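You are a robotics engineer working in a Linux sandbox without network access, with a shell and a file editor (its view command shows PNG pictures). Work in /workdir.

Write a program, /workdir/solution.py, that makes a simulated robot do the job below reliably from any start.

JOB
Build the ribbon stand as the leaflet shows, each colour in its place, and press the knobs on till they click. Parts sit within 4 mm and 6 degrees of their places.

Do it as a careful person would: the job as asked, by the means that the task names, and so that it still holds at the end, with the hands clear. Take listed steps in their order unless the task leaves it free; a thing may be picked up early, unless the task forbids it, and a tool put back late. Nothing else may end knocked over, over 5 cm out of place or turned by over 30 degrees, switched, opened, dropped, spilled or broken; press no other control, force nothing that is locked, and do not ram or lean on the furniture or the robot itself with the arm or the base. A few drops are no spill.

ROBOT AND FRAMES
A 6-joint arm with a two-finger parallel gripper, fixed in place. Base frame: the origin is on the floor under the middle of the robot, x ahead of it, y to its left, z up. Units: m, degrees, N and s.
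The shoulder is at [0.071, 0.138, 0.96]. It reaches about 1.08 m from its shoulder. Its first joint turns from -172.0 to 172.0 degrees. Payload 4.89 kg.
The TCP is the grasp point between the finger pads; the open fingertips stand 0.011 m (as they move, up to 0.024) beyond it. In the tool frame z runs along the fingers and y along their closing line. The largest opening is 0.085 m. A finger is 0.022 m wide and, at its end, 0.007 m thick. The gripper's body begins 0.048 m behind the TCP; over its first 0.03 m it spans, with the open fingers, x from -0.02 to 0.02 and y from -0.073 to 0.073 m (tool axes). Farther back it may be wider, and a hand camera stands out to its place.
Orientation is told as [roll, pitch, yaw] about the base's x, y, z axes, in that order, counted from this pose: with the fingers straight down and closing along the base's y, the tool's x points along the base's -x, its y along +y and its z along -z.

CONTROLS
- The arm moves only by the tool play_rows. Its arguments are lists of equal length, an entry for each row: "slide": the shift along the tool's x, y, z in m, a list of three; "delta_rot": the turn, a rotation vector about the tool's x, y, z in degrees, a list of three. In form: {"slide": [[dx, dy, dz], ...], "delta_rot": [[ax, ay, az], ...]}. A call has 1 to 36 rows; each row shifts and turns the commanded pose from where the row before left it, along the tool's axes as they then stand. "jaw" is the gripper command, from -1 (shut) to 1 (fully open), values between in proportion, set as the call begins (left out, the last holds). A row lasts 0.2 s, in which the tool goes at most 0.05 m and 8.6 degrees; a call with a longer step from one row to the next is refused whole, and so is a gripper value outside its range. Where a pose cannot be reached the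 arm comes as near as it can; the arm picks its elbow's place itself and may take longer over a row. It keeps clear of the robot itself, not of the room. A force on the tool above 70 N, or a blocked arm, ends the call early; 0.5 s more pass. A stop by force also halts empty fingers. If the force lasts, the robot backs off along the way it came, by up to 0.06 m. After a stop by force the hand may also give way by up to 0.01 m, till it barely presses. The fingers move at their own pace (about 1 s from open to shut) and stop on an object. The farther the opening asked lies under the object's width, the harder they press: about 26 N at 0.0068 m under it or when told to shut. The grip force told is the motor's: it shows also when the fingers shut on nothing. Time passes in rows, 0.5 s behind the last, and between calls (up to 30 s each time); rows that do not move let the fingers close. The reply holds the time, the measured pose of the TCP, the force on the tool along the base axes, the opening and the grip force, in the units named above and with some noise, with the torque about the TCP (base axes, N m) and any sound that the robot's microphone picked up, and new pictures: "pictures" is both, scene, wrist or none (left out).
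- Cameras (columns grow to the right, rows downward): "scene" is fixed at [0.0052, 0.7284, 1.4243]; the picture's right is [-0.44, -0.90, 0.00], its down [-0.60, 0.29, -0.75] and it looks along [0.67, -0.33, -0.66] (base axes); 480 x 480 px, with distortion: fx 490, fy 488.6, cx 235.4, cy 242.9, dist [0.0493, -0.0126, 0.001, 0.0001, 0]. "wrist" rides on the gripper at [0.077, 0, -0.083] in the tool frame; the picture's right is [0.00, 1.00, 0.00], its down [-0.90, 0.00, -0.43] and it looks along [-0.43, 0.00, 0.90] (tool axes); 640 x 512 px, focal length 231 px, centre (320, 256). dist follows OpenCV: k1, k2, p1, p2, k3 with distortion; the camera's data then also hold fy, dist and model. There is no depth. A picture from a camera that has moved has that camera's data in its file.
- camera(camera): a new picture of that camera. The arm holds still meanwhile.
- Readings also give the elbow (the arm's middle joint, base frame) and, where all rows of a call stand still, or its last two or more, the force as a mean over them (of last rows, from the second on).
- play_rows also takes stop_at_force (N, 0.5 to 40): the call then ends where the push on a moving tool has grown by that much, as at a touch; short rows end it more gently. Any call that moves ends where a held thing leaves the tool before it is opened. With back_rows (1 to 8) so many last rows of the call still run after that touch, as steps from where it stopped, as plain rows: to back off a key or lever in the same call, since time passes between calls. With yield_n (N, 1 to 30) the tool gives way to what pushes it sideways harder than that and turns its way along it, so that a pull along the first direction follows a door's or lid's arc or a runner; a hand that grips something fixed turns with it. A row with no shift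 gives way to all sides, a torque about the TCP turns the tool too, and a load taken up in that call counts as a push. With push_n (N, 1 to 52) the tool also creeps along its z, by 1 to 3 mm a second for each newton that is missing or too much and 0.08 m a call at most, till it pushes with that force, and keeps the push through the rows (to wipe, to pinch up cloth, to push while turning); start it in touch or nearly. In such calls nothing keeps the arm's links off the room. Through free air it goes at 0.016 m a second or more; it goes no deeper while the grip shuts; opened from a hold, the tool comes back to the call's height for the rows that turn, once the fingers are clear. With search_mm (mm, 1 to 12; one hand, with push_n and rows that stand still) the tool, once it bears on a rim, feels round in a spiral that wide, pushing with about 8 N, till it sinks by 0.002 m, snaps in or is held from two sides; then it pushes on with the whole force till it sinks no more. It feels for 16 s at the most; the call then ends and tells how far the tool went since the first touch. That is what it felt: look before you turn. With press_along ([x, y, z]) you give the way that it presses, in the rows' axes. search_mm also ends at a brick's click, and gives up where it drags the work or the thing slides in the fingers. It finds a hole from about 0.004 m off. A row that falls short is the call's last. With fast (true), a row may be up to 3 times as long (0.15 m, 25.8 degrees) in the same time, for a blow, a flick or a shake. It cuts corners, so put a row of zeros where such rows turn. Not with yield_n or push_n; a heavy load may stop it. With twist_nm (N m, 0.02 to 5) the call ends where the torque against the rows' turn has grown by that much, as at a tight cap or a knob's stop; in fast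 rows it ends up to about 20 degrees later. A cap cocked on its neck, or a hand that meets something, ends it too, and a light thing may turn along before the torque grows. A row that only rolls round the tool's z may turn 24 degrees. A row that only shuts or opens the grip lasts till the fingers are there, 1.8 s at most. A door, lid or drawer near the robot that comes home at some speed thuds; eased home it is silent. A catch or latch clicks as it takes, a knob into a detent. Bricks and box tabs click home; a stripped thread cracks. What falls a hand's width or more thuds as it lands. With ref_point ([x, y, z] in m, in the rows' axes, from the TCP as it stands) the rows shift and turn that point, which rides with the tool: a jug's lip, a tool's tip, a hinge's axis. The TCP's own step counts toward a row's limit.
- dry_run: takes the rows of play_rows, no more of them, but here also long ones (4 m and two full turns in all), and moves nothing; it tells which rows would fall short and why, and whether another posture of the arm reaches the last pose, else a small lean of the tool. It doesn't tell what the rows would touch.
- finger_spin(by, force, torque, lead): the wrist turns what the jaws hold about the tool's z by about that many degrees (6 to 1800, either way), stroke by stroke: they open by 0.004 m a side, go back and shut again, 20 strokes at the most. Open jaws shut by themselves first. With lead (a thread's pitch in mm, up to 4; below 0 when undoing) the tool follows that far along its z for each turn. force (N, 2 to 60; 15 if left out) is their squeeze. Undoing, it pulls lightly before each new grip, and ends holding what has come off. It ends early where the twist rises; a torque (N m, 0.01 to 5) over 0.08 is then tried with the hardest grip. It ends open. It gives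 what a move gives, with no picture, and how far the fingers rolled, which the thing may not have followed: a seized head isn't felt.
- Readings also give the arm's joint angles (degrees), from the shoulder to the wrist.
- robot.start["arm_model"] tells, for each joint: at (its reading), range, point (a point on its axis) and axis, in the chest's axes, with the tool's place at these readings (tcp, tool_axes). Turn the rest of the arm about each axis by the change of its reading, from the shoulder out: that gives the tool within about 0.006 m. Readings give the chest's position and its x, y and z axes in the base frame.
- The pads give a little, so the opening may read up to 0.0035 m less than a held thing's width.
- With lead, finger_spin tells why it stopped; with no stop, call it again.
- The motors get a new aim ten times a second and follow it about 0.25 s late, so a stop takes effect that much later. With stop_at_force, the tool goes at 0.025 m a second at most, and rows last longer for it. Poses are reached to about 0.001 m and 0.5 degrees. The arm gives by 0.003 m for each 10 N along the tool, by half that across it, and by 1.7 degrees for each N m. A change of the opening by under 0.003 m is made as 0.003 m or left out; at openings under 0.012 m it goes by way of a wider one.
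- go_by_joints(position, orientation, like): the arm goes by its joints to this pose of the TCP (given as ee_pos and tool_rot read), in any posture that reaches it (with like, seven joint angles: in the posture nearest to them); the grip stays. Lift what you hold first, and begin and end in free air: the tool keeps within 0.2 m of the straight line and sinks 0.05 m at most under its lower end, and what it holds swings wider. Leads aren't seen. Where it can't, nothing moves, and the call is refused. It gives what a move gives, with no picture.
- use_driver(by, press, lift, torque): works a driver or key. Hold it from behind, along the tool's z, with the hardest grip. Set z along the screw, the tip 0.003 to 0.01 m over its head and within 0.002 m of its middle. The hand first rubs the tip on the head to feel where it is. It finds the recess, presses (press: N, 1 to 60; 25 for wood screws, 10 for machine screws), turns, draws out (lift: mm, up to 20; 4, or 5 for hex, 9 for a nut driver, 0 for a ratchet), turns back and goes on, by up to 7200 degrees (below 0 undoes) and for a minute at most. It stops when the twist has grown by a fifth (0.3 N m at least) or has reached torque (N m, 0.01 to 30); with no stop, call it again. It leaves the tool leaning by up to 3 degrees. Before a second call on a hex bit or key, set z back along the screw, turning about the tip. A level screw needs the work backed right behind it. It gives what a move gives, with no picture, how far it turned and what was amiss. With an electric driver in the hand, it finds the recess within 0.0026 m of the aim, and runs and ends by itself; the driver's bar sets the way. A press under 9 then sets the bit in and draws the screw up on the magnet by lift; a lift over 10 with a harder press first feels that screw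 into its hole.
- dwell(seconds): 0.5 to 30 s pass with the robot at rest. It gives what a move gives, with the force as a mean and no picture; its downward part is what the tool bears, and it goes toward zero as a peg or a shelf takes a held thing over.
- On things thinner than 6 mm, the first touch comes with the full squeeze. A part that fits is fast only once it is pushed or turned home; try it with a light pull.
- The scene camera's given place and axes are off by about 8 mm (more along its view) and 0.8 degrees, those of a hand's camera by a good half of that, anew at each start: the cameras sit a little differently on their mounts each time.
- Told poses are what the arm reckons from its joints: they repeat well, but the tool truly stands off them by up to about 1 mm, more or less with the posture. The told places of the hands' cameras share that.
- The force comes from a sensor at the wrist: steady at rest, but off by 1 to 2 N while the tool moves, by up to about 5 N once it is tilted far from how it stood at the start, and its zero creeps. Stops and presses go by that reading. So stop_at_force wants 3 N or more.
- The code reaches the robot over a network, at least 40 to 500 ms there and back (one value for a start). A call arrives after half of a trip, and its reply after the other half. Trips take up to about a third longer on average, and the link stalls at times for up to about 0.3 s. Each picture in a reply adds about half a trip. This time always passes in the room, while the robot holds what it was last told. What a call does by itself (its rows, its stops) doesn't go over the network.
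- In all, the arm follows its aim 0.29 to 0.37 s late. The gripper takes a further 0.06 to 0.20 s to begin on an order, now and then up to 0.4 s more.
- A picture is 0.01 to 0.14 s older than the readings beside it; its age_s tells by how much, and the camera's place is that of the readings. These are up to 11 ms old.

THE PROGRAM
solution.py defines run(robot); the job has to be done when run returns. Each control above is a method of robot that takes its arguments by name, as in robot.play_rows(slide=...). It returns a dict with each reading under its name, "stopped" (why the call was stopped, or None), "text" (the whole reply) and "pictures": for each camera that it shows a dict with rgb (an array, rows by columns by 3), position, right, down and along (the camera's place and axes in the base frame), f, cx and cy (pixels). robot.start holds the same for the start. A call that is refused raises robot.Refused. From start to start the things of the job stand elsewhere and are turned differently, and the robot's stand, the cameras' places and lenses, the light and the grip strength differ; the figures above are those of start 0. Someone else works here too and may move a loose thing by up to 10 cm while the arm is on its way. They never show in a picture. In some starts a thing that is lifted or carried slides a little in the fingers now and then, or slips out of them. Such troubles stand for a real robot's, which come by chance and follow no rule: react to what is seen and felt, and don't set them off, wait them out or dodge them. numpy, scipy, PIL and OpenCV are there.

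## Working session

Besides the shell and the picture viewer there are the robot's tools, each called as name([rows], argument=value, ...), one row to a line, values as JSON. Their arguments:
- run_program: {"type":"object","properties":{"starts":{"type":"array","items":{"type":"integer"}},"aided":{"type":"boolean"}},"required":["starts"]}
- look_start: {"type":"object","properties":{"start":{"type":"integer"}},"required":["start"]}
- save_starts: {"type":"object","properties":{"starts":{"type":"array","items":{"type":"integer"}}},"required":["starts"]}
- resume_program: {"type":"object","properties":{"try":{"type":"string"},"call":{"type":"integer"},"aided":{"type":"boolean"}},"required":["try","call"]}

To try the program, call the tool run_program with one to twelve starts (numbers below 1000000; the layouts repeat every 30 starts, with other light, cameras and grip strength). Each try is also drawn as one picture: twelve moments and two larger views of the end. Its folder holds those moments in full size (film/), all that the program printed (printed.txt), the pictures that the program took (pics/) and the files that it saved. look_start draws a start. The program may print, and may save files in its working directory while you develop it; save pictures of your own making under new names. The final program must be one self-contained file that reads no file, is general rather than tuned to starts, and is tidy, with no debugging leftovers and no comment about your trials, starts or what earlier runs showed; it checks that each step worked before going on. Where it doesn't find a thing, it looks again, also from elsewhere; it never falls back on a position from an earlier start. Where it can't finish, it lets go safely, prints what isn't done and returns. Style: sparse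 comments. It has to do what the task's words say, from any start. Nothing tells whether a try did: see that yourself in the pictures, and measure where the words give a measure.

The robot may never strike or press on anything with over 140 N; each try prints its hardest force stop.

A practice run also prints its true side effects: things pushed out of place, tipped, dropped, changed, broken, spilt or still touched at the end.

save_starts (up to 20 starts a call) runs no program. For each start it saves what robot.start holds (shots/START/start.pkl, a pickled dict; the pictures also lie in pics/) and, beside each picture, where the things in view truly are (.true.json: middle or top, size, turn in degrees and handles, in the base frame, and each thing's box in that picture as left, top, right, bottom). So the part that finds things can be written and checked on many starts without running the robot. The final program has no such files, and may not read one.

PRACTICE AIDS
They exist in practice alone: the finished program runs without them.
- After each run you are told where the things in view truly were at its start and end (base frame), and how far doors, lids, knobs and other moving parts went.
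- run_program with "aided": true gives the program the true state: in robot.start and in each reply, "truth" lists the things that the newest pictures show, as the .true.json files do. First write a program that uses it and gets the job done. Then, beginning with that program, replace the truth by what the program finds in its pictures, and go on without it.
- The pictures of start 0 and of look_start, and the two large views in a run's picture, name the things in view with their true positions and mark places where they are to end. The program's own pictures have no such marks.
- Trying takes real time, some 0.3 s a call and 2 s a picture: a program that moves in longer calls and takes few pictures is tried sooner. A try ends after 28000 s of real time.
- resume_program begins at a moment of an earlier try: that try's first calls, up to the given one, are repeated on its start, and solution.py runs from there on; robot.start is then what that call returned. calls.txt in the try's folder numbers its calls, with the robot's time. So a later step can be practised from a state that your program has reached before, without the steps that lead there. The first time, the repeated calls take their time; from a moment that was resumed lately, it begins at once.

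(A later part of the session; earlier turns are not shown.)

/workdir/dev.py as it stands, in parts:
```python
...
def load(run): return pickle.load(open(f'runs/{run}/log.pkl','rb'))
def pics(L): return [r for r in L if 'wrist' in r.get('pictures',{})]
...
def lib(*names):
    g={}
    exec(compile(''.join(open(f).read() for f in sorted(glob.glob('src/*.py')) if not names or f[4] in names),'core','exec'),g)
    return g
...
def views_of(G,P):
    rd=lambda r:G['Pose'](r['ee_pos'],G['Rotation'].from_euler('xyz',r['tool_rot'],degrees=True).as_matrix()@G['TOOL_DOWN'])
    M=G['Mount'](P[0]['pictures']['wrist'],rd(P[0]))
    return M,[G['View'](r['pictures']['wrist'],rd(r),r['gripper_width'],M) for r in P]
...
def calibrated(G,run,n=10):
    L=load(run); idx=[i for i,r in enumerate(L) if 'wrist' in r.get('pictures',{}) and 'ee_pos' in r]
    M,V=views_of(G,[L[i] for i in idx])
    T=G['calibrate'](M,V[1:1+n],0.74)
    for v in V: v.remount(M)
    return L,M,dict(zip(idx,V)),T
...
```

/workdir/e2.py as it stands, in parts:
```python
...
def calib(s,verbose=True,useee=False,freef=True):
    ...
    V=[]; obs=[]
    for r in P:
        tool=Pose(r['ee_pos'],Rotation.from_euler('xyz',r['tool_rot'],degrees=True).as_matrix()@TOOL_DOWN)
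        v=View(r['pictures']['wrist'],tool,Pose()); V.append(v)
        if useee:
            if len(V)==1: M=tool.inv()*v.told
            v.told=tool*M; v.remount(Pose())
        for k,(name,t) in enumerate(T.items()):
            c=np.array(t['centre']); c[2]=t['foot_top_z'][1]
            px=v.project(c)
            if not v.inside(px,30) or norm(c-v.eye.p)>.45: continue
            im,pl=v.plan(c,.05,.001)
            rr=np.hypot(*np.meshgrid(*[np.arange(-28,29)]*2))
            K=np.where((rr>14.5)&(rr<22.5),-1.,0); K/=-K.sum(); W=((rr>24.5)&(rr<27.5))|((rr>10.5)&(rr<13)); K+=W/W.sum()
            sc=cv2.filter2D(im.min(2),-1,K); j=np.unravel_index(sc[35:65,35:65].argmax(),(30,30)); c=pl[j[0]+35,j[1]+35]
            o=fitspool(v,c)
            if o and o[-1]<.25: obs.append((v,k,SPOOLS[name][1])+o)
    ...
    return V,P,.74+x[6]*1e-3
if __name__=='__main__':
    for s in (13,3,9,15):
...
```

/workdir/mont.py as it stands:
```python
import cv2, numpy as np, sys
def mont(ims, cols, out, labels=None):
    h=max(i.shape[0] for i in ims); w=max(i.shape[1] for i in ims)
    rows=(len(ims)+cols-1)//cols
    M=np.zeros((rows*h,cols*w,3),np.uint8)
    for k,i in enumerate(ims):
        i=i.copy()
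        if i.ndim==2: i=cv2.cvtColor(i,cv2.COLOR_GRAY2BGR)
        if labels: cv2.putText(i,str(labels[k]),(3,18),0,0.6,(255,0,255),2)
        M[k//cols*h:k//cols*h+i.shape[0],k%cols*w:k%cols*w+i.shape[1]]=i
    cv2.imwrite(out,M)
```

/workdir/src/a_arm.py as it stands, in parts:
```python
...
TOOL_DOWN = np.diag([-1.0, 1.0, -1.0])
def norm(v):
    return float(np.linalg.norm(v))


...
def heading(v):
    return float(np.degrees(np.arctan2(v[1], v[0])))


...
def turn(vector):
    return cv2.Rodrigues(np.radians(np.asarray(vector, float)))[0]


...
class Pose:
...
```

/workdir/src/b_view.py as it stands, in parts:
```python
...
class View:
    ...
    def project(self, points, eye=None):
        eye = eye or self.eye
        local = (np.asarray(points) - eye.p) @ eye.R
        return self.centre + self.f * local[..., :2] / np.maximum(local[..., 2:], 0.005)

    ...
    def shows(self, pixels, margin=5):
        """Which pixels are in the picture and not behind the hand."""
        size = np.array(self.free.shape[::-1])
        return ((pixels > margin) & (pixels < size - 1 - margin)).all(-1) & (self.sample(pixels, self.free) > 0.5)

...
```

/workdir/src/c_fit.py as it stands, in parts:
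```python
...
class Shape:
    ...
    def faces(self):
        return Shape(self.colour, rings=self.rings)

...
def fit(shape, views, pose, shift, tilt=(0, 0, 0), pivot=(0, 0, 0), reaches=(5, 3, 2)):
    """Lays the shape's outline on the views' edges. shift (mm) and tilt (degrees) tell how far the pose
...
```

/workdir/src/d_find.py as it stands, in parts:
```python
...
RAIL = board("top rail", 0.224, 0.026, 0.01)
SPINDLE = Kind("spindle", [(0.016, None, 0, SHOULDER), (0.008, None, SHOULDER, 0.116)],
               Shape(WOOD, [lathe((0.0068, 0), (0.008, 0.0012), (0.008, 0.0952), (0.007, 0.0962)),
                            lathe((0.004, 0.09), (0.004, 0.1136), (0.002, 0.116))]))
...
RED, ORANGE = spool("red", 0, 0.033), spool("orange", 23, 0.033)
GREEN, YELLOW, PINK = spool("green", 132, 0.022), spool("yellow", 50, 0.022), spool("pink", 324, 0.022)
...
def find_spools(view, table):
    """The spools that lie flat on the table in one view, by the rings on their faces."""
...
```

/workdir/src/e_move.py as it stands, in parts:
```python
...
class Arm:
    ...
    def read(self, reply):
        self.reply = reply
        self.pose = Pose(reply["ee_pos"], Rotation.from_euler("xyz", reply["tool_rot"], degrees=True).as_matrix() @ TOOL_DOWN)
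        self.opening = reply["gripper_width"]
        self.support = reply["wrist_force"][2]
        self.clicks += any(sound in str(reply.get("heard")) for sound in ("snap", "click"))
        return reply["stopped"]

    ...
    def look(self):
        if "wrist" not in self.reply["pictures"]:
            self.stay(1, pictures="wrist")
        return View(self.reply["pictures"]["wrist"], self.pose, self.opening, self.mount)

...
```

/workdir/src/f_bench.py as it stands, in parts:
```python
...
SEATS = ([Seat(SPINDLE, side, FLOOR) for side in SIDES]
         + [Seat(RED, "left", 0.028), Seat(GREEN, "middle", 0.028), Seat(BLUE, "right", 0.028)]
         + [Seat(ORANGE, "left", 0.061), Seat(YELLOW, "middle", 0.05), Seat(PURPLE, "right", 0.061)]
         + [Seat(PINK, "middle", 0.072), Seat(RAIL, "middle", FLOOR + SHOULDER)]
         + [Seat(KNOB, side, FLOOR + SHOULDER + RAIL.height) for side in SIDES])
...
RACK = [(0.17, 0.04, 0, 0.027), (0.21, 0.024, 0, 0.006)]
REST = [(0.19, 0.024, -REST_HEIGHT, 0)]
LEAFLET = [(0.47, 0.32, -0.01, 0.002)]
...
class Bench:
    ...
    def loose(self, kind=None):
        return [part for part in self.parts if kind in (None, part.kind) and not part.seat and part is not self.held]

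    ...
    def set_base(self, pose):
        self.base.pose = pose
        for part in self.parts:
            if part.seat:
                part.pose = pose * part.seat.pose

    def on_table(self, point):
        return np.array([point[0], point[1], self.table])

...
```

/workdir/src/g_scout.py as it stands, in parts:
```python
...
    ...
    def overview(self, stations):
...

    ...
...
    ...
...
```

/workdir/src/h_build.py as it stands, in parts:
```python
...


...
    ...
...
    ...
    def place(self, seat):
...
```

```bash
        if stopped or self.arm.pose.gap(goal)[0] > 0.015:
            raise Setback("the arm was stopped on its way")

    def check_grip(self):
        if self.held and self.arm.opening < min(self.held.kind.width - 0.006, 0.005 if self.held.kind is RAIL else 1):
            part, self.held = self.held, None
            part.pose = None
            raise Setback(f"the {part.kind.name} is not in the fingers")
E
cat > src/g_scout.py <<'E'


# Where the hand goes for an overview: swing from the bench's middle, distance from the arm's foot, and lean.
STATIONS = [(-22, 0.6, 10), (0, 0.58, 10), (25, 0.6, 10), (18, 0.72, 28), (-5, 0.72, 28)]
OTHER_STATIONS = [(-30, 0.78, 12), (-12, 0.66, -12), (12, 0.66, -12), (34, 0.78, 12)]


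class Scout:
    """Finds things with the wrist camera and keeps the bench up to date."""

    def __init__(self, bench):
        self.bench, self.arm = bench, bench.arm

    def views_from(self, tools):
        views, held = [], self.bench.held
        for tool in filter(None, tools):
            try:
                self.bench.travel(tool, None if held else WIDE)
                views.append(self.arm.look())
            except Setback:
                if self.bench.held is not held:
                    raise
        return views

    def vantage(self, target, distance, yaw, slant, spread):
        """A free pose from which the camera looks at the target, towards yaw and slanted from straight down."""
        obstacles = self.bench.obstacles()
        options = itertools.product(np.arange(-spread, spread + 1, 15), (0, 10, -10, 20, -20, 35, -35, -50),
                                    (0, 0.03, 0.07, 0.12, 0.2), (0, 15, 30))
        for swing, lean, back, more in sorted(options, key=lambda o: abs(o[0]) + abs(o[1]) + 700 * o[2] + 2 * o[3]):
            if -12 <= slant + more - lean <= 26:
                R = hand_axes(yaw + swing, lean)
                eye = target - (distance + back) * hand_axes(yaw + swing, slant + more)[:, 2]
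                tool = Pose(eye - R @ self.arm.mount.on_tool.p, R)
                if self.arm.reaches(tool, 2) and self.bench.room(obstacles, tool, WIDE) > (0.1 if self.bench.held else 0.025):
                    return tool
        return None

    def views_of(self, target, distance):
        outward = self.arm.outward(target)
        return self.views_from([self.vantage(target, distance, outward + swing, 28, 75) for swing in (-105, 0, 105)])

    def overview(self, stations):
        facing, height = self.arm.outward(self.bench.centre), self.bench.table + 0.33
        return self.views_from([Pose(self.arm.kinematics.foot + radius * level(facing + swing),
                                     hand_axes(facing + swing, lean)).at_height(height) for swing, radius, lean in stations])

    def survey(self):
        bench = self.bench
        views = self.overview(STATIONS)
        self.identify(views, [])
        close = self.calibration_views()
        if not self.identify(views, close):
            views += self.overview(OTHER_STATIONS)
            self.identify(views, close)
        if not bench.base.pose:
            raise Setback("the base was not found")
        spots = [bench.on_table(part.pose.p) for part in bench.parts if part.pose]
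        bench.table_spots = [(a + b + share * bench.base.pose.p) / (2 + share)
                             for a, b in itertools.combinations_with_replacement(spots, 2) for share in (0.4, 1.2)]
        self.find_label(views + close)

    def calibration_views(self):
        """Views of one spool with the hand turned and leaning in different ways."""
        obstacles, choices = self.bench.obstacles(), []
        for spot in [part.pose.p for part in self.bench.parts if part.kind in SPOOLS and part.pose]:
            tools = []
            for swing, lean, distance in ((-120, 0, 0.17), (-40, 0, 0.12), (0, 25, 0.15), (40, -20, 0.15), (120, 0, 0.15)):
                R = hand_axes(self.arm.outward(spot) - 10 + swing, lean)
                tool = Pose(spot - distance * R[:, 2], R)
                if self.arm.reaches(tool, 2) and self.bench.room(obstacles, tool, WIDE) > 0.04:
                    tools.append(tool)
            choices.append((len(tools) - abs(norm(spot - self.arm.kinematics.foot) - 0.65), tools))
        return self.views_from(max(choices, key=lambda choice: choice[0])[1]) if choices else []

    def identify(self, views, close):
        """Calibrates the camera and finds the things as they are laid out; tells whether all were found."""
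        bench = self.bench
        table = calibrate(self.arm.mount, views + close, bench.table)
        bench.table = table or bench.table
        leaflet = find_leaflet(views, bench.table)
        if leaflet:
            bench.fixtures["leaflet"] = (leaflet * Pose([0, 0.15, 0]), LEAFLET)
        sightings = [(view, *item) for view in views + close for item in find_spools(view, bench.table).items()]
        for view, kind, pose in sorted(sightings, key=lambda item: -norm(item[0].eye.p - item[2].p)):
            bench.loose(kind)[0].pose = fit(kind.shape.faces(), [view], pose.at_height(bench.table), (5, 5, 0))[0]
        for kind, height in ((BASE, 0), (RAIL, REST_HEIGHT), (SPINDLE, 0), (KNOB, 0)):
            parts = bench.loose(kind) or [bench.base]
            poses = find_standing(kind, views, bench.on_table(bench.centre) + height * UP, 0.65, len(parts))
            for part, pose in itertools.zip_longest(parts, poses):
                part.pose = pose
        rail, spots = bench.loose(RAIL)[0].pose, [part.pose.p for part in bench.loose(SPINDLE) if part.pose]
        if rail:
            bench.fixtures["rest"] = (rail, REST)
        if spots:
            bench.fixtures["rack"] = (Pose(np.mean(spots, 0), turn([0, 0, heading(spots[-1] - spots[0])])), RACK)
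        return bool(table and leaflet and all(part.pose for part in bench.parts + [bench.base]))

    def find_label(self, views):
        """Turns the base's frame so that the label is on its -y side."""
        bench = self.bench
        sides = [bench.base.pose, bench.base.pose * Pose(R=turn([0, 0, 180]))]
        sides.sort(key=lambda pose: -pose.R[:, 1] @ level(self.arm.outward(pose.p)))
        for side in sides:
            views = views + self.views_from([self.vantage(side([0, -0.05, 0.014]), 0.2, heading(side.R[:, 1]), 35, 45)])
            if (label_contrast(views, side) or 0) > 0:
                bench.set_base(side)
                return
        bench.set_base(max(sides, key=lambda side: label_contrast(views, side) or 0))

    def screened(self, views, part, from_tool=False):
        """Copies of the views that leave out what other things hide of the part."""
        bench, copies = self.bench, [copy.copy(view) for view in views]
        for view in copies:
            frame = view.tool.inv() if from_tool else Pose()
            bodies = bench.bodies([part])
            if bench.held and bench.held is not part:
                bodies += [(view.tool * bench.hold, solid) for solid in bench.held.kind.solids]
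            view.eye = frame * view.eye
            view.screen = Obstacles([(frame * pose, solid) for pose, solid in bodies]) if bodies else None
        return copies

    def track(self, part, views):
        """Refines where a loose part is; returns how well it matches there."""
        kind, pose = part.kind, part.pose
        if pose.R[2, 2] > 0.9999:
            shift, tilt = (5, 5, 0.3), (0.3, 0.3, 0) if kind is SPINDLE else (0, 0, 0 if kind.round else 2)
        else:
            shift, tilt = (3, 3, 0.3), (0.5, 0.5, 3)
        pose, match = fit(kind.shape, self.screened(views, part), pose, shift, tilt, kind.middle, reaches=(8, 4, 2))
        if match > CONFIRMED:
            part.pose = pose
        return match

    def track_base(self, views):
        match = self.track(self.bench.base, views)
        self.bench.set_base(self.bench.base.pose.at_height(self.bench.table))
        return match

    def measure_hold(self, view):
        """Finds out whether the held part has slid in the fingers, and where to."""
        bench = self.bench
        kind, views = bench.held.kind, self.screened([view], bench.held, from_tool=True)
        pads = Pose([0, 0, 0.012])
        pivot = bench.hold.inv()(pads.p)
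        twist = 1 if kind is RAIL else 0.2
        hold, match = fit(kind.shape, views, bench.hold, (0.15, 0.5, 0.2), (0.3, 0.1, twist), pivot, reaches=(4, 2))
        best = match + 0.06
        starts = [(0, 0, 0)] + list(itertools.product((0, -0.005, 0.005), (0, 0.005), (0, -7, 7, -16, 16)))[1:]
        for x, z, pitch in starts:
            start = pads * Pose([x, 0, z], turn([0, pitch, 0])) * pads.inv() * bench.hold
            slid, match = fit(kind.shape, views, start, (4, 0.5, 4), (0.3, 6, twist), pivot, reaches=(10, 6, 3, 2))
            if match > max(best, CONFIRMED):
                hold, best = slid, match
            if best > 0.78:
                break
        if best > 0.5:
            bench.hold = hold

    def on_seat(self, part, seat, views):
        """Whether the views show the part on this seat."""
        kind, place = part.kind, self.bench.base.pose * seat.pose
        tilt = (0, 0, 0) if kind is KNOB else (1, 1, 0 if kind.round else 1)
        pose, match = fit(kind.shape, self.screened(views, part), place, (1.5, 1.5, 1.5), tilt, kind.middle)
        return match > CONFIRMED and norm(pose(kind.middle) - place(kind.middle)) < (0.0045 if kind is KNOB else 0.0035)

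    def find_base(self, views):
        """Finds the base again after it has been moved."""
        bench, before = self.bench, self.bench.base.pose
        for stations in ([], STATIONS, OTHER_STATIONS):
            views = views + self.overview(stations)
            for pose in find_standing(BASE, views, before.p, 0.35, 1):
                turned = wrap(heading(pose.R[:, 0]) - heading(before.R[:, 0]), 180)
                bench.set_base(Pose(pose.p, turn([0, 0, turned]) @ before.R))
                self.track_base(views)
                if abs(turned) > 50:
                    self.find_label(views)
                return
        raise Setback("the base was not found")

    def clouds(self, part, views, spot, reach):
        """Patches of the part's colour that no known thing accounts for, the nearest to the spot first."""
        bench, kind = self.bench, part.kind
        alike = [other.pose(1.06 * other.kind.surface) for other in bench.parts + [bench.base]
                 if other.pose and other is not part and abs(wrap(other.kind.colour[0] - kind.colour[0])) < 25]
        alike += [pose(corners(solids[0])) for name, (pose, solids) in bench.fixtures.items() if name == "leaflet"]
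        copies = [copy.copy(view) for view in views]
        for view in copies:
            view.free = view.free.copy()
            for points in alike:
                view.paint(view.free, points, 0)
            view.free = cv2.erode(view.free, np.ones((3, 3)))
        clouds = [cloud for cloud in find_clouds(kind, copies, bench.on_table(spot), reach)
                  if norm((cloud.mean(0) - self.arm.kinematics.foot)[:2]) < 1.15] if len(views) > 1 else []
        return sorted(clouds, key=lambda cloud: (0.1 + norm((cloud.mean(0) - spot)[:2])) / len(cloud) ** 0.5)

    def search(self, part, views, spot, reach):
        """Finds a lost part in the views, however it lies, and takes a closer look where they leave doubt."""
        kind, table = part.kind, self.bench.table
        for cloud in self.clouds(part, views, spot, reach)[:3]:
            middle = cloud.mean(0)
            showing = best_views(views, KNOB, Pose(middle))
            pose, match = find_fallen(kind, self.screened(showing, part), cloud, table)
            if match < 0.7 or kind is KNOB or max(norm(view.eye.p - middle) for view in showing) > 0.38:
                close = self.views_of(middle, 0.14 + 0.5 * kind.length)
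                cloud = (self.clouds(part, close, middle, 0.04 + 0.6 * kind.length) + [cloud])[0]
                pose, match = find_fallen(kind, self.screened(close, part), cloud, table)
            if match > CONFIRMED:
                part.pose = pose
                return True
        return False

    def search_bench(self, part):
        for stations in (STATIONS, OTHER_STATIONS):
            if self.search(part, self.overview(stations), self.bench.centre, 0.75):
                return
        raise Setback(f"the {part.kind.name} was not found")

    def review(self, spot):
        """Looks round a spot where something went wrong, and finds what is no longer where it was."""
        bench = self.bench
        views = self.views_of(bench.on_table(spot) + 0.02 * UP, 0.28)
        if self.track_base(views) < REFUTED:
            self.find_base(views)
        for part in bench.loose():
            if part.pose and norm((part.pose.p - spot)[:2]) < 0.22:
                if self.track(part, best_views(views, part.kind, part.pose)) < REFUTED:
                    part.pose = None
        for part in bench.loose():
            if not part.pose:
                seats = [seat for seat in bench.open_seats() if seat.kind is part.kind and self.on_seat(part, seat, views)]
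                if seats:
                    part.seat, part.pose = seats[0], bench.base.pose * seats[0].pose
                else:
                    self.search(part, views, spot, 0.33)
E
cat > src/h_build.py <<'E'


GAP = 0.014
LEANS = (0, 6, -6, 12, -12, 18, -18, 25, -25, -32, -40, -48, -56)
STEEP_LEANS = (32, 40, 48, 56)
SIDE_LEANS = tuple(sign * lean for lean in (70, 90, 110, 125, 135, 145) for sign in (-1, 1))
ATTEMPTS = 9


def grasp_pose(kind, pose, lean, along, aside, table):
    """Where the hand takes a part across its y axis: leaning from the part's z axis, moved along the part
    and to one side of the pads. The hold is made shallower where the fingers would meet the table."""
    if kind is SPINDLE:
        contact, depth = (0, 0, 0.075 + along), 0.018
    elif kind is RAIL:
        contact, depth = (along, 0, 0.005), 0.0055
    elif kind is KNOB:
        contact, depth = (0, 0, 0.016), 0.012
    else:
        contact, depth = (0, 0, kind.height - 0.009), 0.35 * kind.height + 0.001
    R, contact = pose.R @ hand_axes(0, lean), pose(contact)
    tip = contact + depth * R[:, 2] + aside * R[:, 0]
    floors = [(UP, table)] + [(pose.R[:, 2], pose.R[:, 2] @ pose.p)] * (kind.round and abs(lean) < 60)
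    for normal, floor in floors:
        corner = tip - 0.011 * np.tanh(6 * R[:, 0] @ normal) * R[:, 0]
        lowest = tip @ normal - 0.011 * abs(R[:, 0] @ normal) - (kind.width / 2 + GAP) * abs(R[:, 1] @ normal)
        share = max(0, floor + 0.0015 - lowest) / max((contact - corner) @ normal, 1e-4)
        if share > 0.8:
            return None
        tip = tip + share * (contact - corner)
    return Pose(tip - fingertip(kind.width) * R[:, 2], R)


def release_height(seat, hold):
    """How low a part can be brought: a spool only till its spindle's tip nears the palm."""
    run = (PALM - hold.p[2]) / hold.R[2, 2]
    if seat.kind not in SPOOLS or abs(hold(run * UP)[0]) > 0.031:
        return seat.pose.p[2]
    return max(seat.pose.p[2], TIP + 0.004 - run)


class Builder:
    def __init__(self, robot):
        self.arm = Arm(robot)
        self.bench = Bench(self.arm, robot.start["pictures"]["scene"])
        self.scout = Scout(self.bench)
        self.clicked = []
        self.failed_grasps = []
        self.gape = WIDE

    def placing(self, seat, hold, start):
        """The seat, turned about its axis as suits the hand best with this hold, or None."""
        arm, bench, kind = self.arm, self.bench, seat.kind
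        below = [part for part in bench.parts if part.seat and (part.kind is RAIL or part.seat.pose.p[0] == seat.pose.p[0])]
        obstacles = bench.obstacles(below + [bench.base])
        everything = bench.obstacles()
        roll, options = arm.kinematics.solve(start)[1], []
        for spin in range(0, 360, 10 if kind.round else 180):
            turned = Pose(seat.pose.p, turn([0, 0, spin]))
            tool = bench.base.pose * turned.at_height(release_height(seat, hold)) * hold.inv()
            if arm.reaches(tool) and arm.reaches(bench.base.pose * turned.at_height(seat.mouth + 0.035) * hold.inv()):
                room = bench.room(obstacles, tool, kind.width + GAP)
                if room > 0.003 and everything.clearance(tool([CAMERA[:3]]), CAMERA[3]) > 0.003:
                    across = abs(tool.R[:, 1] @ bench.base.pose.R[:, 0])
                    new_roll = arm.kinematics.solve(tool)[1]
                    options.append(((abs(new_roll - roll) + abs(new_roll)) / 150 - 2 * across - 200 * min(room, 0.015), turned))
        return min(options, key=lambda option: option[0])[1] if options else None

    def grasps(self, part, leans, asides, gap):
        """Free grasps as (cost, the part's pose turned to match, tool pose)."""
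        arm, bench, kind = self.arm, self.bench, part.kind
        obstacles, everything = bench.obstacles([part], sunk=0.012), bench.obstacles([part])
        upright = part.pose.R[2, 2] > 0.99
        flips = (0, 180) if kind in SPOOLS and not upright else (0,)
        alongs = {SPINDLE: (0, -0.022, 0.01), RAIL: (0, -0.04, 0.04)}.get(kind, (0,)) if len(asides) > 1 else (0,)
        for flip, spin in itertools.product(flips, range(0, 360, 10 if kind.round else 180)):
            pose = kind.centred(part.pose(kind.middle), part.pose.R @ turn([flip, 0, 0]) @ turn([0, 0, spin]))
            if abs(pose.R[2, 1]) > (0.2 if kind.round else 0.6):
                continue
            for lean, along, aside in itertools.product(leans, alongs, asides):
                tool = grasp_pose(kind, pose, lean, along, aside, bench.table)
                if tool and tool.R[2, 2] < -0.5 and arm.reaches(tool) and arm.reaches(tool.shifted(0.075 * UP)):
                    room = bench.room(obstacles, tool, kind.width + gap)
                    if room > 0.0015 and bench.room(everything, tool, kind.width) > 0.0005:
                        cost = abs(lean) / 8 + abs(arm.kinematics.solve(tool)[1]) / 100 - 400 * min(room, 0.012)
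                        cost += 30 * abs(pose.R[2, 1]) + 60 * abs(along) + 300 * abs(aside) + 12 * (not upright) * tool.R[2, 2]
                        cost += 4 * sum(tool.gap(other)[0] < 0.015 and tool.gap(other)[1] < 25 for other in self.failed_grasps)
                        yield cost, pose, tool

    def plan_grasp(self, part, seat):
        """A hold from which the part can be put on its seat, else one from which it can be laid better."""
        wider = (0, -0.005, 0.005)
        for leans, asides, gap, direct in ((LEANS, (0,), GAP, True), (LEANS + STEEP_LEANS, wider, GAP / 2, True),
                                           (LEANS + STEEP_LEANS + SIDE_LEANS, wider, GAP / 2, False)):
            options = []
            for cost, pose, tool in self.grasps(part, leans, asides, gap):
                drop = release_height(seat, tool.inv() * pose) - seat.pose.p[2] if direct else 0
                options.append((cost + 400 * max(0, drop - 0.003), pose, tool))
            tried = []
            for _, pose, tool in sorted(options, key=lambda option: option[0]):
                hold = tool.inv() * pose
                if all(hold.gap(other)[1] > 2 for other in tried):
                    if self.placing(seat, hold, tool) if direct else self.resting_place(part, hold):
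                        part.pose, self.gape = pose, part.kind.width + gap
                        return hold
                    tried.append(hold)
        raise Setback(f"there is no way to take hold of the {part.kind.name}")

    def pick(self, seat):
        arm, bench, scout, kind = self.arm, self.bench, self.scout, seat.kind
        part = min(bench.loose(kind), key=lambda part: norm(part.pose.p - bench.base.pose.p) if part.pose else 9)
        if not part.pose:
            scout.search_bench(part)
        hold = self.plan_grasp(part, seat)
        bench.travel((part.pose * hold.inv()).shifted((0.075 if kind is SPINDLE else 0.06) * UP), WIDE)
        if scout.track(part, [arm.look()]) < REFUTED:
            part.pose = None
            raise Setback(f"the {kind.name} is not where it was")
        grasp = part.pose * hold.inv()
        if arm.pose.gap(grasp)[1] > 2:
            arm.move(Pose(arm.pose.p, grasp.R))
        if arm.shift(grasp.p - arm.pose.p, opening=self.gape, stop_at_force=6, pictures="wrist"):
            if arm.pose.p[2] - grasp.p[2] > 0.003:
                self.failed_grasps.append(grasp)
                raise Setback(f"the fingers met something on the way to the {kind.name}")
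        if scout.track(part, [arm.look()]) < REFUTED or (arm.pose * hold).gap(part.pose)[0] > 0.005:
            part.pose = None
            raise Setback(f"the {kind.name} is not between the fingers")
        bench.held, bench.hold = part, arm.pose.inv() * part.pose
        arm.grip(0)
        bench.check_grip()
        rise = 0.045 if kind is SPINDLE else 0.03
        if any(other.seat and norm((other.pose.p - part.pose.p)[:2]) < kind.length / 2 for other in bench.parts):
            rise = max(rise, bench.table + TIP + 0.015 - part.pose(kind.surface)[:, 2].min())
        arm.shift(rise * UP, 0.012, pictures="wrist")
        bench.check_grip()
        scout.measure_hold(arm.look())

    def resting_place(self, part, hold):
        """A tool pose that sets the held part down on free table: upright if it can be, else lying."""
        arm, bench, kind = self.arm, self.bench, part.kind
        others, obstacles = bench.obstacles([part], sunk=1), bench.obstacles([part], sunk=0.002)
        spots = sorted(bench.table_spots, key=lambda spot: 0.15 * abs(norm(spot - arm.kinematics.foot) - 0.7)
                       - min(others.clearance(spot[None]), 0.13))
        for tilt, spot in itertools.product((90, -90) if kind is SPINDLE else (0, 90, -90)[:1 + 2 * kind.round], spots[:12]):
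            tools = []
            for yaw in range(0, 360, 15):
                pose = kind.centred(spot, turn([0, 0, yaw]) @ turn([0, tilt, 0]))
                pose = pose.shifted((bench.table - pose(kind.surface)[:, 2].min()) * UP)
                tool = pose * hold.inv()
                if (tool.R[2, 2] < -0.5 and arm.reaches(tool, 2) and arm.reaches(tool.shifted(0.075 * UP))
                        and others.clearance(pose(kind.surface)) > 0.02 and bench.room(obstacles, tool, self.gape) > 0.001):
                    tools.append(tool)
            if tools:
                return min(tools, key=lambda tool: abs(arm.kinematics.solve(tool)[1]) - 3000 * bench.room(others, tool, WIDE))
        return None

    def put_down(self):
        arm, bench = self.arm, self.bench
        part, tool = bench.held, self.resting_place(bench.held, bench.hold)
        if tool:
            bench.travel(tool.shifted(0.04 * UP))
        unloaded = arm.support
        height = (arm.pose * bench.hold)(part.kind.surface)[:, 2].min() - bench.table
        arm.shift(-(height + 0.004) * UP, 0.004, stop_at_force=4)
        arm.ease_off(unloaded)
        arm.grip(self.gape)
        bench.held = part.pose = None

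    def line_up(self, seat):
        """Brings the held part above its seat; returns the seat, turned as the part is."""
        arm, bench, scout = self.arm, self.bench, self.scout
        height = seat.mouth + (0.03 if seat.kind is RAIL else 0.02)
        for _ in range(4):
            turned = self.placing(seat, bench.hold, arm.pose) if bench.hold.R[2, 2] < -0.45 else None
            if not turned:
                self.put_down()
                raise Setback(f"the {seat.kind.name} needs another grip")
            bench.travel(bench.base.pose * turned.at_height(height) * bench.hold.inv())
            view = arm.look()
            scout.measure_hold(view)
            if scout.track_base([view]) < REFUTED:
                raise Setback("the base is not where it was")
            goal = bench.base.pose * turned.at_height(height) * bench.hold.inv()
            distance, angle = arm.pose.gap(goal)
            if distance < 0.008 and angle < 1.5:
                if seat.kind is RAIL:
                    arm.square_up(goal)
                return turned
        raise Setback(f"the {seat.kind.name} could not be lined up")

    def place(self, seat):
        arm, bench, scout, kind, part = self.arm, self.bench, self.scout, seat.kind, self.bench.held
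        turned = self.line_up(seat)
        self.gape, clicks = kind.width + GAP, arm.clicks

        def way_to(height):
            return bench.base.pose(turned.at_height(height).p) - arm.pose(bench.hold.p)

        def is_down():
            bench.check_grip()
            view = arm.look()
            if scout.track_base([view]) < REFUTED:
                raise Setback("the base is not where it was")
            slack = 0.005 if kind is KNOB else 0.003
            if -way_to(low)[2] > slack:
                scout.measure_hold(view)
            return -way_to(release_height(seat, bench.hold))[2] < slack

        arm.shift(way_to(seat.mouth + 0.006), stop_at_force=6)
        bench.check_grip()
        unloaded, low = arm.support, release_height(seat, bench.hold)
        arm.shift(way_to(low - 0.0025), 0.004, stop_at_force=6, pictures="wrist")
        for search in (4, 6, None):
            if is_down():
                break
            if not search:
                raise Setback(f"the {kind.name} did not go down")
            arm.press(10, search_mm=search)
            arm.shift(way_to(low - 0.0025) * UP, 0.004, stop_at_force=6, pictures="wrist")
        if kind is KNOB:
            arm.press(26)
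            if arm.clicks > clicks:
                self.clicked.append(seat)
        arm.ease_off(unloaded)
        arm.grip(self.gape)
        bench.held = part.pose = None
        self.withdraw()
        views = [arm.look()]
        if scout.track_base(views) < REFUTED or not scout.on_seat(part, seat, views):
            raise Setback(f"the {kind.name} was not seen in its place")
        part.seat, part.pose = seat, bench.base.pose * seat.pose

    def press_knob(self, seat):
        """Presses a knob that sits on its spindle but has not clicked, with the shut fingertips."""
        arm, bench = self.arm, self.bench
        holds = [Pose((KNOB.height + 0.011 * abs(R[2, 0])) * UP - fingertip(0) * R[:, 2], R).inv()
                 for R in (hand_axes(0, lean) for lean in (0, -12, -25))]
        for hold in holds:
            turned = self.placing(seat, hold, arm.pose)
            if turned:
                bench.travel((bench.base.pose * turned * hold.inv()).shifted(0.025 * UP), 0.0)
                arm.grip(0)
                unloaded, clicks = arm.support, arm.clicks
                if arm.shift(-0.029 * UP, 0.004, stop_at_force=5):
                    arm.press(32, rows=10)
                    arm.ease_off(unloaded)
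                self.withdraw()
                if arm.clicks > clicks:
                    self.clicked.append(seat)
                    return
                break
        raise Setback("the knob did not click")

    def withdraw(self):
        """Goes straight up till the hand and what it holds are clear, or as far as the arm reaches."""
        arm, bench = self.arm, self.bench
        lowest = (arm.pose * bench.hold)(bench.held.kind.surface)[:, 2].min() if bench.held else arm.pose.p[2] - 0.04
        rise = bench.table + (0.05 if bench.held and bench.held.kind is SPINDLE else TIP + 0.025) - lowest
        while rise > 0 and not arm.reaches(arm.pose.shifted(rise * UP)):
            rise -= 0.005
        if rise > 0:
            guard = {"stop_at_force": 25} if bench.held else {}
            arm.move(arm.pose.shifted(rise * UP), stride=0.025, pictures="wrist", **guard)
            bench.check_grip()

    def recover(self):
        if not self.bench.held and self.arm.opening < self.gape - 0.004:
            self.arm.grip(self.gape)
        self.withdraw()
        self.scout.review(self.arm.pose.p)

    def is_done(self, seat):
        return seat not in self.bench.open_seats() and (seat.kind is not KNOB or seat in self.clicked)

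    def fill(self, seat):
        for attempt in range(ATTEMPTS):
            try:
                if attempt:
                    self.recover()
                if seat in self.bench.open_seats():
                    if not self.bench.held:
                        self.pick(seat)
                    self.place(seat)
                if not self.is_done(seat):
                    self.press_knob(seat)
                return
            except Setback:
                if attempt == ATTEMPTS - 1:
                    raise

    def build(self):
        self.scout.survey()
        for seat in SEATS:
            self.fill(seat)

    def stand_clear(self):
        if self.bench.held:
            self.withdraw()
            self.put_down()
        self.withdraw()
        self.scout.overview(STATIONS[1:2])


def run(robot):
    builder = Builder(robot)
    for stage in (builder.build, builder.stand_clear):
        try:
            stage()
        except Setback as setback:
            print(f"Stopped: {setback}.")
    missing = [seat.name for seat in SEATS if not builder.is_done(seat)]
    print("Not done: " + ", ".join(missing) if missing else "The ribbon stand is built.")
E
python3 - <<'E'
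from ed import *
rep('e_move.py','''@functools.lru_cache(None)''','''CAMERA = (0.083, 0, -0.096, 0.033)


@functools.lru_cache(None)''')
rep('e_move.py','[(0.083, 0, -0.096, 0.033), (0.055','[CAMERA, (0.055')
rep('e_move.py','''    def reaches(self, tool):
        spare, roll, _ = self.kinematics.solve(tool)
        low, high = self.kinematics.roll_range
        return 0.012 < spare < 0.6 and low + 4 < roll < high - 4''','''    def reaches(self, tool, margin=1.0):
        spare, roll, _ = self.kinematics.solve(tool)
        low, high = self.kinematics.roll_range
        return 0.012 * margin < spare < 0.61 - 0.01 * margin and low + 4 * margin < roll < high - 4 * margin''')
rep('d_find.py','def find_standing(kind, views, masks, centre, reach, count):','def find_standing(kind, views, centre, reach, count):')
rep('d_find.py','''    places = grid(centre, reach, step)
    filled = np.min(''','''    places, masks = grid(centre, reach, step), [view.coloured(*kind.colour) for view in views]
    filled = np.min(''')
rep('d_find.py','for sighting in sightings}) >= 5','for sighting in sightings}) >= 3')
between('b_view.py','    def from_tool','    def project','')
s=open('tail.py').read()
i=s.index('for _c in'); j=s.index('def _si')
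s=s[:i]+'''for _c in (Builder, Scout):
    for _n in ('pick', 'place', 'identify', 'find_label', 'search', 'search_bench', 'put_down', 'recover', 'inspect', 'find_base', 'press_knob', 'nudge', 'stand_clear'):
        if _n in vars(_c): _wrap(_c, _n)
def _after(cls, name, say):
    f = getattr(cls, name)
    def g(self, *a, **k):
        r = f(self, *a, **k); _log('    ' + name, '=>', *say(self, r, *a)); return r
    setattr(cls, name, g)
_after(Scout, 'identify', lambda s, r, *a: [r, s.bench.table, s.arm.mount.error.p, 'missing', [p.kind.name for p in s.bench.parts + [s.bench.base] if not p.pose], list(s.bench.fixtures)])
_after(Scout, 'on_seat', lambda s, r, *a: [r])
_after(Scout, 'search', lambda s, r, p, *a: [r, _ps(p.pose), _tr(s.arm, p)])
_after(Scout, 'clouds', lambda s, r, *a: [[((c.mean(0) * 1e3).round().tolist(), len(c)) for c in r[:5]]])
_after(Scout, 'measure_hold', lambda s, r, *a: [_ps(s.bench.hold), _tr(s.arm, s.bench.held, s.arm.pose * s.bench.hold)])
_after(Builder, 'plan_grasp', lambda s, r, *a: [_ps(r), s.gape])
def _tr(arm, part, pose=None):
    pose = pose or part.pose
    T = [t for t in arm.reply.get('truth', []) if t['name'].replace(' ribbon', '') == part.kind.name]
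    if not pose: return [(t['centre'], t['tilt']) for t in T]
    if not T: return ''
    c = pose(part.kind.middle); t = min(T, key=lambda t: norm(t['centre'] - c))
    return f"ERR {((c - t['centre']) * 1e3).round(1)} tilt {np.degrees(np.arccos(min(1, pose.R[2, 2]))):.0f}/{t['tilt']}"
_ff = find_fallen
def find_fallen(*a):
    r = _ff(*a); _log('    find_fallen', round(r[1], 2), _ps(r[0])); return r
'''+s[j:]
s=s.replace("    _log('SETBACK', *a)\n","    _log('SETBACK', *a); self.args = a\n")
s=s.replace("print('setbacks', sum(l.startswith('SETBACK') for l in _out), 'cpu'","print([l[12:] for l in _out if l.startswith('SETBACK')][:8], 'cpu'")
s=s.replace("if not who.startswith(('find_', '<', 'survey', 'note_')):","if not who.startswith(('find_', '<', 'identify')):")
open('tail.py','w').write(s)
E
sh mk.sh; cat e6.py
```

```text
from dev import *
import time
G=lib(); globals().update(G)
ims=[]
for s in (13,3,9,15):
    P=pics(load(f'004_start{s}')); M,V=views_of(G,P); T=[t for r in P for t in r['truth']]
    t0=time.time(); z=calibrate(M,V[:11],.74); print(s,'cal',round(time.time()-t0,1),z,M.error.p*1e3,turn_vector(M.error.R),M.offset*1e3,M.on_tool.p*1e3,[len(find_spools(v,z)) for v in V[:11]])
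    W=V[1:6]; c=V[2].tool.p+.1*level(heading(V[2].tool.p))
    t0=time.time(); lf=find_leaflet(W,z); tl=[t for t in T if t['name']=='leaflet'][0]
    print('leaflet',round(time.time()-t0,1),(lf.p-tl['centre'])@turn([0,0,tl['yaw']]),heading(lf.R[:,0]),tl['yaw'],np.degrees(np.arcsin(lf.R[2,2])))
    for kind,h,n in ((BASE,0,1),(RAIL,.014,1),(SPINDLE,0,3),(KNOB,0,3)):
        t0=time.time(); F=find_standing(kind,W,[v.coloured(*kind.colour) for v in W],[*c[:2],z+h],.6,n+2)
        print(kind.name,round(time.time()-t0,1),[round(min(norm((p.p-t['centre'])[:2]) for t in T if kind.name in t['name'])*1e3,1) for p in F])
        if kind is BASE:
            b=F[0]; print('  label',round(heading(b.R[:,0])),T[0]['yaw'],label_contrast(V[:11],b),label_contrast(V[:11],b*Pose(R=turn([0,0,180]))))
    im=show(V[6]); im[cv2.Canny((V[6].free*255).astype(np.uint8),10,10)>0]=(0,255,0); ims.append(im[256:])
P=pics(load('003_start6')); M,V=views_of(G,P); print(calibrate(M,V,.74))
for v in V[-4::2]:
    im=show(v); im[cv2.Canny((v.free*255).astype(np.uint8),10,10)>0]=(0,255,0); ims.append(im[256:])
mont(ims,2,'v/a.png')
```

```bash
cd /workdir && cat > e12.py <<'E'
from dev import *
import time
G=lib(); globals().update(G)
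class R: pass
for run in sys.argv[1:]:
    L=load(run); r=R(); r.start=L[0]; B=Builder(r); P=[x for x in pics(L) if 'ee_pos' in x]; V=[]
    for x in P[1:11]: B.arm.read(x); V.append(B.arm.look())
    T=[t for x in P[:11] for t in x.get('truth',[])]
    for close in ([],V[5:10]):
        t0=time.time(); ok=B.scout.identify(V[:5],close); b=B.bench
        print(run,ok,round(time.time()-t0,1),round(b.table,4),(B.arm.mount.error.p*1e3).round(1),list(b.fixtures),[p.pose and round(min(norm((p.pose.p-t['centre'])[:2]) for t in T if p.kind.name in t['name'].replace(' ribbon',''))*1e3,1) for p in [b.base]+b.parts])
E
python3 e12.py 004_start{13,3,9,15} 008_start{0,6,15}
```

```text
004_start13 True 2.1 0.7399 [-1.  -0.1  0.3] ['leaflet', 'rest', 'rack'] [1.8, 1.6, 1.5, 2.2, 0.8, 1.6, 1.4, 1.5, 1.6, 2.4, 1.0, 1.4, 1.2, 1.7, 2.2]
004_start13 True 2.6 0.7402 [-1.2  0.   0.3] ['leaflet', 'rest', 'rack'] [1.2, 1.0, 0.3, 0.8, 1.1, 0.8, 0.8, 0.7, 1.4, 1.4, 1.1, 0.8, 0.5, 0.7, 0.9]
004_start3 False 2.0 0.7398 [-4.4 -1.  -9.5] ['leaflet', 'rest', 'rack'] [0.6, 1.0, 1.3, 1.0, 0.3, 0.3, 0.6, None, 0.2, 0.4, None, 0.9, 0.3, 0.3, 0.8]
004_start3 True 2.7 0.74 [-4.6 -0.9 -9.3] ['leaflet', 'rest', 'rack'] [0.6, 0.9, 1.2, 0.9, 0.6, 0.1, 0.6, 0.1, 0.4, 0.3, 0.6, 0.7, 0.2, 0.4, 0.8]
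004_start9 False 2.0 0.74 [-0.3  1.3  5.7] ['leaflet', 'rest', 'rack'] [0.2, 1.7, 1.9, 2.5, 0.7, 0.6, 0.5, 0.4, 0.7, 0.2, 0.2, 0.9, 0.7, 0.8, None]
004_start9 False 2.6 0.7391 [-0.3  1.7  6.6] ['leaflet', 'rest', 'rack'] [0.6, 1.3, 1.6, 2.2, 1.1, 0.7, 0.7, 0.6, 1.5, 0.7, 0.5, 0.5, 1.0, 0.7, None]
004_start15 True 2.0 0.7401 [-2.  -0.4 -0.5] ['leaflet', 'rest', 'rack'] [0.4, 0.5, 0.8, 0.6, 1.3, 1.0, 0.1, 0.5, 0.4, 0.6, 0.4, 0.9, 0.5, 0.3, 0.4]
004_start15 True 2.7 0.7409 [-2.8  1.2 -0.8] ['leaflet', 'rest', 'rack'] [1.2, 1.3, 1.1, 1.3, 1.7, 1.4, 1.3, 0.3, 0.7, 0.5, 0.8, 1.1, 0.6, 0.9, 0.8]
008_start0 False 2.1 0.7399 [  5.2   2.9 -10.8] ['leaflet', 'rest', 'rack'] [1.3, 3.1, 2.8, 3.6, 1.8, 1.1, 2.1, 2.3, None, 2.2, 2.1, 1.6, 0.6, 1.7, 1.1]
008_start0 False 2.6 0.7406 [  7.6   3.4 -10.6] ['leaflet', 'rest', 'rack'] [0.6, 0.1, 0.9, 1.6, 1.3, 0.9, 0.4, 0.3, None, 1.3, 0.5, 0.6, 0.6, 0.8, 1.4]
008_start6 True 1.8 0.7399 [ 2.5 -0.2 -2.4] ['leaflet', 'rest', 'rack'] [0.8, 1.0, 1.0, 0.4, 0.9, 0.8, 0.5, 0.5, 0.4, 0.6, 0.9, 1.0, 0.9, 0.6, 0.6]
008_start6 True 2.3 0.74 [ 2.7 -0.3 -2.1] ['leaflet', 'rest', 'rack'] [0.2, 1.0, 0.5, 0.8, 0.6, 0.9, 0.2, 0.1, 0.2, 0.2, 0.5, 1.1, 0.7, 0.8, 0.8]
008_start15 True 1.8 0.74 [-1.3 -0.4 -0.5] ['leaflet', 'rest', 'rack'] [0.9, 0.2, 0.9, 0.3, 1.3, 1.3, 0.3, 0.6, 0.1, 0.9, 0.4, 1.1, 0.6, 1.5, 0.4]
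008_start15 True 2.5 0.7409 [-2.8  1.3 -0.7] ['leaflet', 'rest', 'rack'] [0.9, 1.2, 1.1, 0.7, 1.0, 0.7, 1.0, 0.5, 0.9, 0.5, 0.9, 0.8, 1.1, 0.8, 0.2]
```

```bash
cd /workdir && cat > mock.py <<'E'
from dev import *
import time
G=lib(); globals().update(G)
class Mock:
    class Refused(Exception): pass
    def __init__(s,n):
        s.start=pickle.load(open(f'shots/{n}/start.pkl','rb')); r=s.start
        s.pose=Pose(r['ee_pos'],Rotation.from_euler('xyz',r['tool_rot'],degrees=True).as_matrix()@TOOL_DOWN); s.w=.085; s.rows=0
        s.T=[]
        for f in glob.glob(f'shots/{n}/pics/*.true.json'):
            j=json.load(open(f)); j=j if isinstance(j,list) else j.get('things',j)
            for t in j:
                if all(t['centre']!=u['centre'] for u in s.T): s.T.append(t)
    def play_rows(s,slide,delta_rot,jaw=None,**k):
        assert len(slide)<=36
        for a,b in zip(slide,delta_rot):
            assert norm(a)<=.05 and norm(b)<=8.6,(a,b)
            s.pose=s.pose*Pose(a,turn(b)); s.rows+=1
        if jaw is not None: s.w=max((jaw+1)*.0425,s.B.bench.held.kind.width if s.B.bench.held else 0)
        return dict(ee_pos=s.pose.p,tool_rot=Rotation.from_matrix(s.pose.R@TOOL_DOWN).as_euler('xyz',degrees=True),gripper_width=s.w,wrist_force=[0,0,0],stopped=None,pictures={},heard='snap')
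def setup(n):
    m=Mock(n); B=m.B=Builder(m); b=B.bench; B.arm.look=lambda:None
    sc=B.scout; sc.track=lambda *a:1; sc.track_base=lambda *a:1; sc.measure_hold=lambda *a:1; sc.on_seat=lambda *a:1
    for t in m.T:
        nm=t['name'].replace(' ribbon',''); p=Pose([*t['centre'][:2],t['foot_top_z'][0]],turn([0,0,t['yaw']]))
        if 'base' in nm: b.base.pose=p
        elif nm=='leaflet':
            R=p.R if p.R[:,1]@p.p>0 else p.R@turn([0,0,180])
            b.fixtures['leaflet']=(Pose(t['centre'],R@turn([60,0,0])),LEAFLET)
        else:
            for q in b.parts:
                if q.kind.name==nm and not q.pose: q.pose=Pose(p.p) if q.kind.round else p; break
    rail=b.loose(RAIL)[0].pose; sp=[q.pose.p for q in b.loose(SPINDLE) if q.pose]
    if rail: b.fixtures['rest']=(rail,REST)
    if sp: b.fixtures['rack']=(Pose(np.mean(sp,0),turn([0,0,heading(sp[-1]-sp[0])])),RACK)
    spots=[b.on_table(p.pose.p) for p in b.parts if p.pose]
    b.table_spots=[(x+y+s*b.base.pose.p)/(2+s) for x,y in itertools.combinations_with_replacement(spots,2) for s in (.4,1.2)]
    return m,B
if __name__=='__main__':
  for n in range(int(sys.argv[1]),30,2):
    t0=time.time(); m,B=setup(n); b=B.bench; out=[]
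    nv=[len(B.scout.overview(STATIONS)),len(B.scout.calibration_views()),len(B.scout.overview(OTHER_STATIONS))]
    for seat in SEATS:
        if not any(p.pose for p in b.loose(seat.kind)):
            p=b.loose(seat.kind)[0]; p.seat=seat; b.set_base(b.base.pose); out.append('-'); continue
        try:
            B.pick(seat); h=b.hold; B.place(seat)
            d=release_height(seat,h)-seat.pose.p[2]
            out.append(f"{-np.degrees(np.arcsin(h.R[0,2])):.0f}".replace('-0','0')+(f"/{d*1e3:.0f}" if d>.003 else ''))
        except Setback as e: out.append(str(e)); break
    print(n,nv,' '.join(out),m.rows,round(time.time()-t0),'' if 'leaflet' in b.fixtures else 'noleaf',flush=True)
E
export OMP_NUM_THREADS=1 OPENBLAS_NUM_THREADS=1; (python3 mock.py 0 & python3 mock.py 1; wait) 2>&1 | sort -n | tail -40
```

```text
0 [5, 5, 4] 0 6 6 -32 -32 -32 0 -48 25 25 0 0 0 0 1659 7 noleaf
1 [5, 5, 4] 0 0 0 -32 -32 -32 0 0 0 0 0 0 0 0 1519 9 noleaf
2 [5, 5, 4] 0 0 0 -32 -32 -32 0 0 0 6 0 0 0 0 1580 9 noleaf
3 [5, 5, 4] 0 0 6 -32 -32 -32 0 0 0 0 0 0 0 0 1465 8 noleaf
4 [5, 5, 4] 0 0 0 -32 -32 -32 0 0 0 0 0 0 0 0 1557 8 noleaf
5 [5, 5, 4] 0 0 6 -32 -32 -32 0 0 0 0 0 0 0 0 1527 8 noleaf
6 [5, 5, 4] 0 0 0 -32 -32 -32 0 0 0 0 0 0 0 0 1550 9 noleaf
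7 [5, 5, 4] 0 0 0 -32 -32 -32 0 0 0 0 0 0 0 0 1489 8 noleaf
8 [5, 5, 4] 0 0 0 -32 -32 -32 0 12 0 0 0 0 0 0 1609 8 noleaf
9 [5, 5, 4] 0 0 0 -32 -32 -32 0 0 18 0 0 0 0 0 1544 8 noleaf
10 [5, 5, 4] 0 0 0 -32 -32 -32 0 0 0 0 0 0 0 0 1554 8 noleaf
11 [5, 5, 4] 0 0 0 -32 -32 -32 0 0 - 0 0 0 0 0 1408 8 noleaf
12 [5, 5, 4] 0 0 6 -32 -32 -32 0 0 0 0 0 0 0 0 1541 8 noleaf
13 [5, 5, 4] 0 0 6 - -32 -32 0 0 0 0 0 0 12 0 1386 7 noleaf
14 [5, 5, 4] 0 0 6 -32 -32 -32 0 0 0 0 0 0 0 12 1580 7 noleaf
15 [5, 5, 4] 0 0 0 -32 -32 -32 0 0 0 0 0 0 0 0 1541 7 noleaf
16 [5, 5, 4] 0 0 0 -32 -32 -32 0 0 0 0 0 0 0 0 1503 9 noleaf
17 [5, 5, 4] 0 0 0 -32 -32 -32 0 0 0 0 0 0 0 0 1573 9 noleaf
18 [5, 5, 4] 0 0 0 -32 -32 -32 0 0 0 0 0 0 0 0 1557 8 noleaf
19 [5, 5, 4] 6 6 12 -32 -32 -32 0 0 0 6 0 0 0 0 1570 7 noleaf
20 [5, 5, 4] 0 0 6 -32 -32 -32 0 0 0 18 0 0 0 25 1559 7 noleaf
21 [5, 5, 4] 6 6 12 -32 -32 -32 0 0 0 -32 0 0 0 0 1657 7 noleaf
22 [5, 5, 4] 0 0 0 -32 -32 -32 0 0 0 0 0 0 0 0 1494 8 noleaf
23 [5, 5, 4] 0 0 0 -32 -32 -32 0 0 0 0 0 0 12 0 1486 8 noleaf
24 [5, 5, 4] 0 0 0 -32 -32 -32 0 0 0 0 0 0 6 0 1590 7 noleaf
25 [5, 5, 4] 0 0 0 -32 -32 -32 0 0 0 0 0 0 0 0 1478 8 noleaf
26 [5, 5, 4] 0 0 0 -32 -32 -32 0 0 0 0 0 0 0 0 1564 8 noleaf
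27 [5, 5, 4] 0 0 0 -32 -32 -32 0 0 0 0 0 0 0 0 1548 7 noleaf
28 [5, 5, 4] 0 0 0 -32 -32 -32 0 0 0 0 0 0 0 0 1524 7 noleaf
29 [5, 5, 4] 0 0 0 -32 -32 -32 0 0 0 0 0 0 0 0 1518 7 noleaf
```

```bash
cd /workdir && python3 - <<'E'
from dev import *
G=lib(); globals().update(G)
for run,kinds in (('008_start0',[YELLOW]),('004_start3',[ORANGE,PINK])):
  L,M,V,T=calibrated(G,run)
  for kind in kinds:
    t=[t for r in L[:12] for t in r.get('truth',[]) if kind.name.split()[0] in t['name']][0]; p=Pose([*t['centre'][:2],T]); print(run,t['centre'])
    for i in list(V)[1:11]:
        v=V[i]; print(i,v.project(p.p).round(),v.shows(v.project(p(kind.surface))).mean().round(2),round(norm(v.eye.p-p.p),2),round(fit(kind.shape.faces(),[v],p,(5,5,8),reaches=(2,1.5))[1],2),round(fit(kind.shape,[v],p,(5,5,8),reaches=(2,1.5))[1],2),kind in find_spools(v,T))
E
```

```text
008_start0 [1.078, 0.266, 0.751]
1 [354. 329.] 1.0 0.68 0.73 0.66 True
2 [210. 324.] 0.0 0.73 0.5 0.5 False
3 [ -8. 253.] 0.1 0.86 0.5 0.81 False
4 [  2. 176.] 0.39 0.76 0.86 0.82 False
5 [231. 237.] 1.0 0.61 0.66 0.7 False
6 [646. 251.] 0.18 0.48 0.5 0.74 False
7 [337. 459.] 0.0 0.52 0.5 0.5 False
8 [210. 338.] 0.15 0.59 0.5 0.57 False
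9 [-35. 317.] 0.0 0.48 0.5 0.5 False
10 [-122. -640.] 0.0 0.41 0.5 0.5 False
004_start3 [0.522, 0.069, 0.756]
1 [482. -11.] 0.29 0.46 0.79 0.83 False
2 [333.  36.] 0.85 0.41 0.96 0.82 False
3 [169.  -8.] 0.33 0.46 0.84 0.9 False
4 [   4. -715.] 0.0 0.42 0.5 0.5 False
5 [ 445. -582.] 0.0 0.4 0.5 0.5 False
7 [324. 222.] 1.0 0.27 0.97 0.95 True
8 [325. 242.] 1.0 0.21 0.97 0.95 True
9 [324. 223.] 1.0 0.25 0.97 0.94 True
10 [325. 233.] 1.0 0.25 0.97 0.97 True
11 [325. 233.] 1.0 0.24 0.97 0.93 True
004_start3 [0.509, 0.164, 0.751]
1 [578. -62.] 0.0 0.51 0.5 0.5 False
2 [407.  35.] 0.83 0.42 0.96 0.82 False
3 [248.  37.] 0.91 0.42 0.96 0.88 False
4 [ 247. -493.] 0.0 0.4 0.5 0.5 False
5 [ 678. -658.] 0.0 0.43 0.5 0.5 False
7 [265. 152.] 1.0 0.26 0.97 0.91 True
8 [406. 156.] 1.0 0.21 0.97 0.92 True
9 [419. 211.] 1.0 0.26 0.97 0.93 True
10 [400. 277.] 0.86 0.27 0.97 0.83 False
11 [296. 303.] 1.0 0.29 0.97 0.9 True
```

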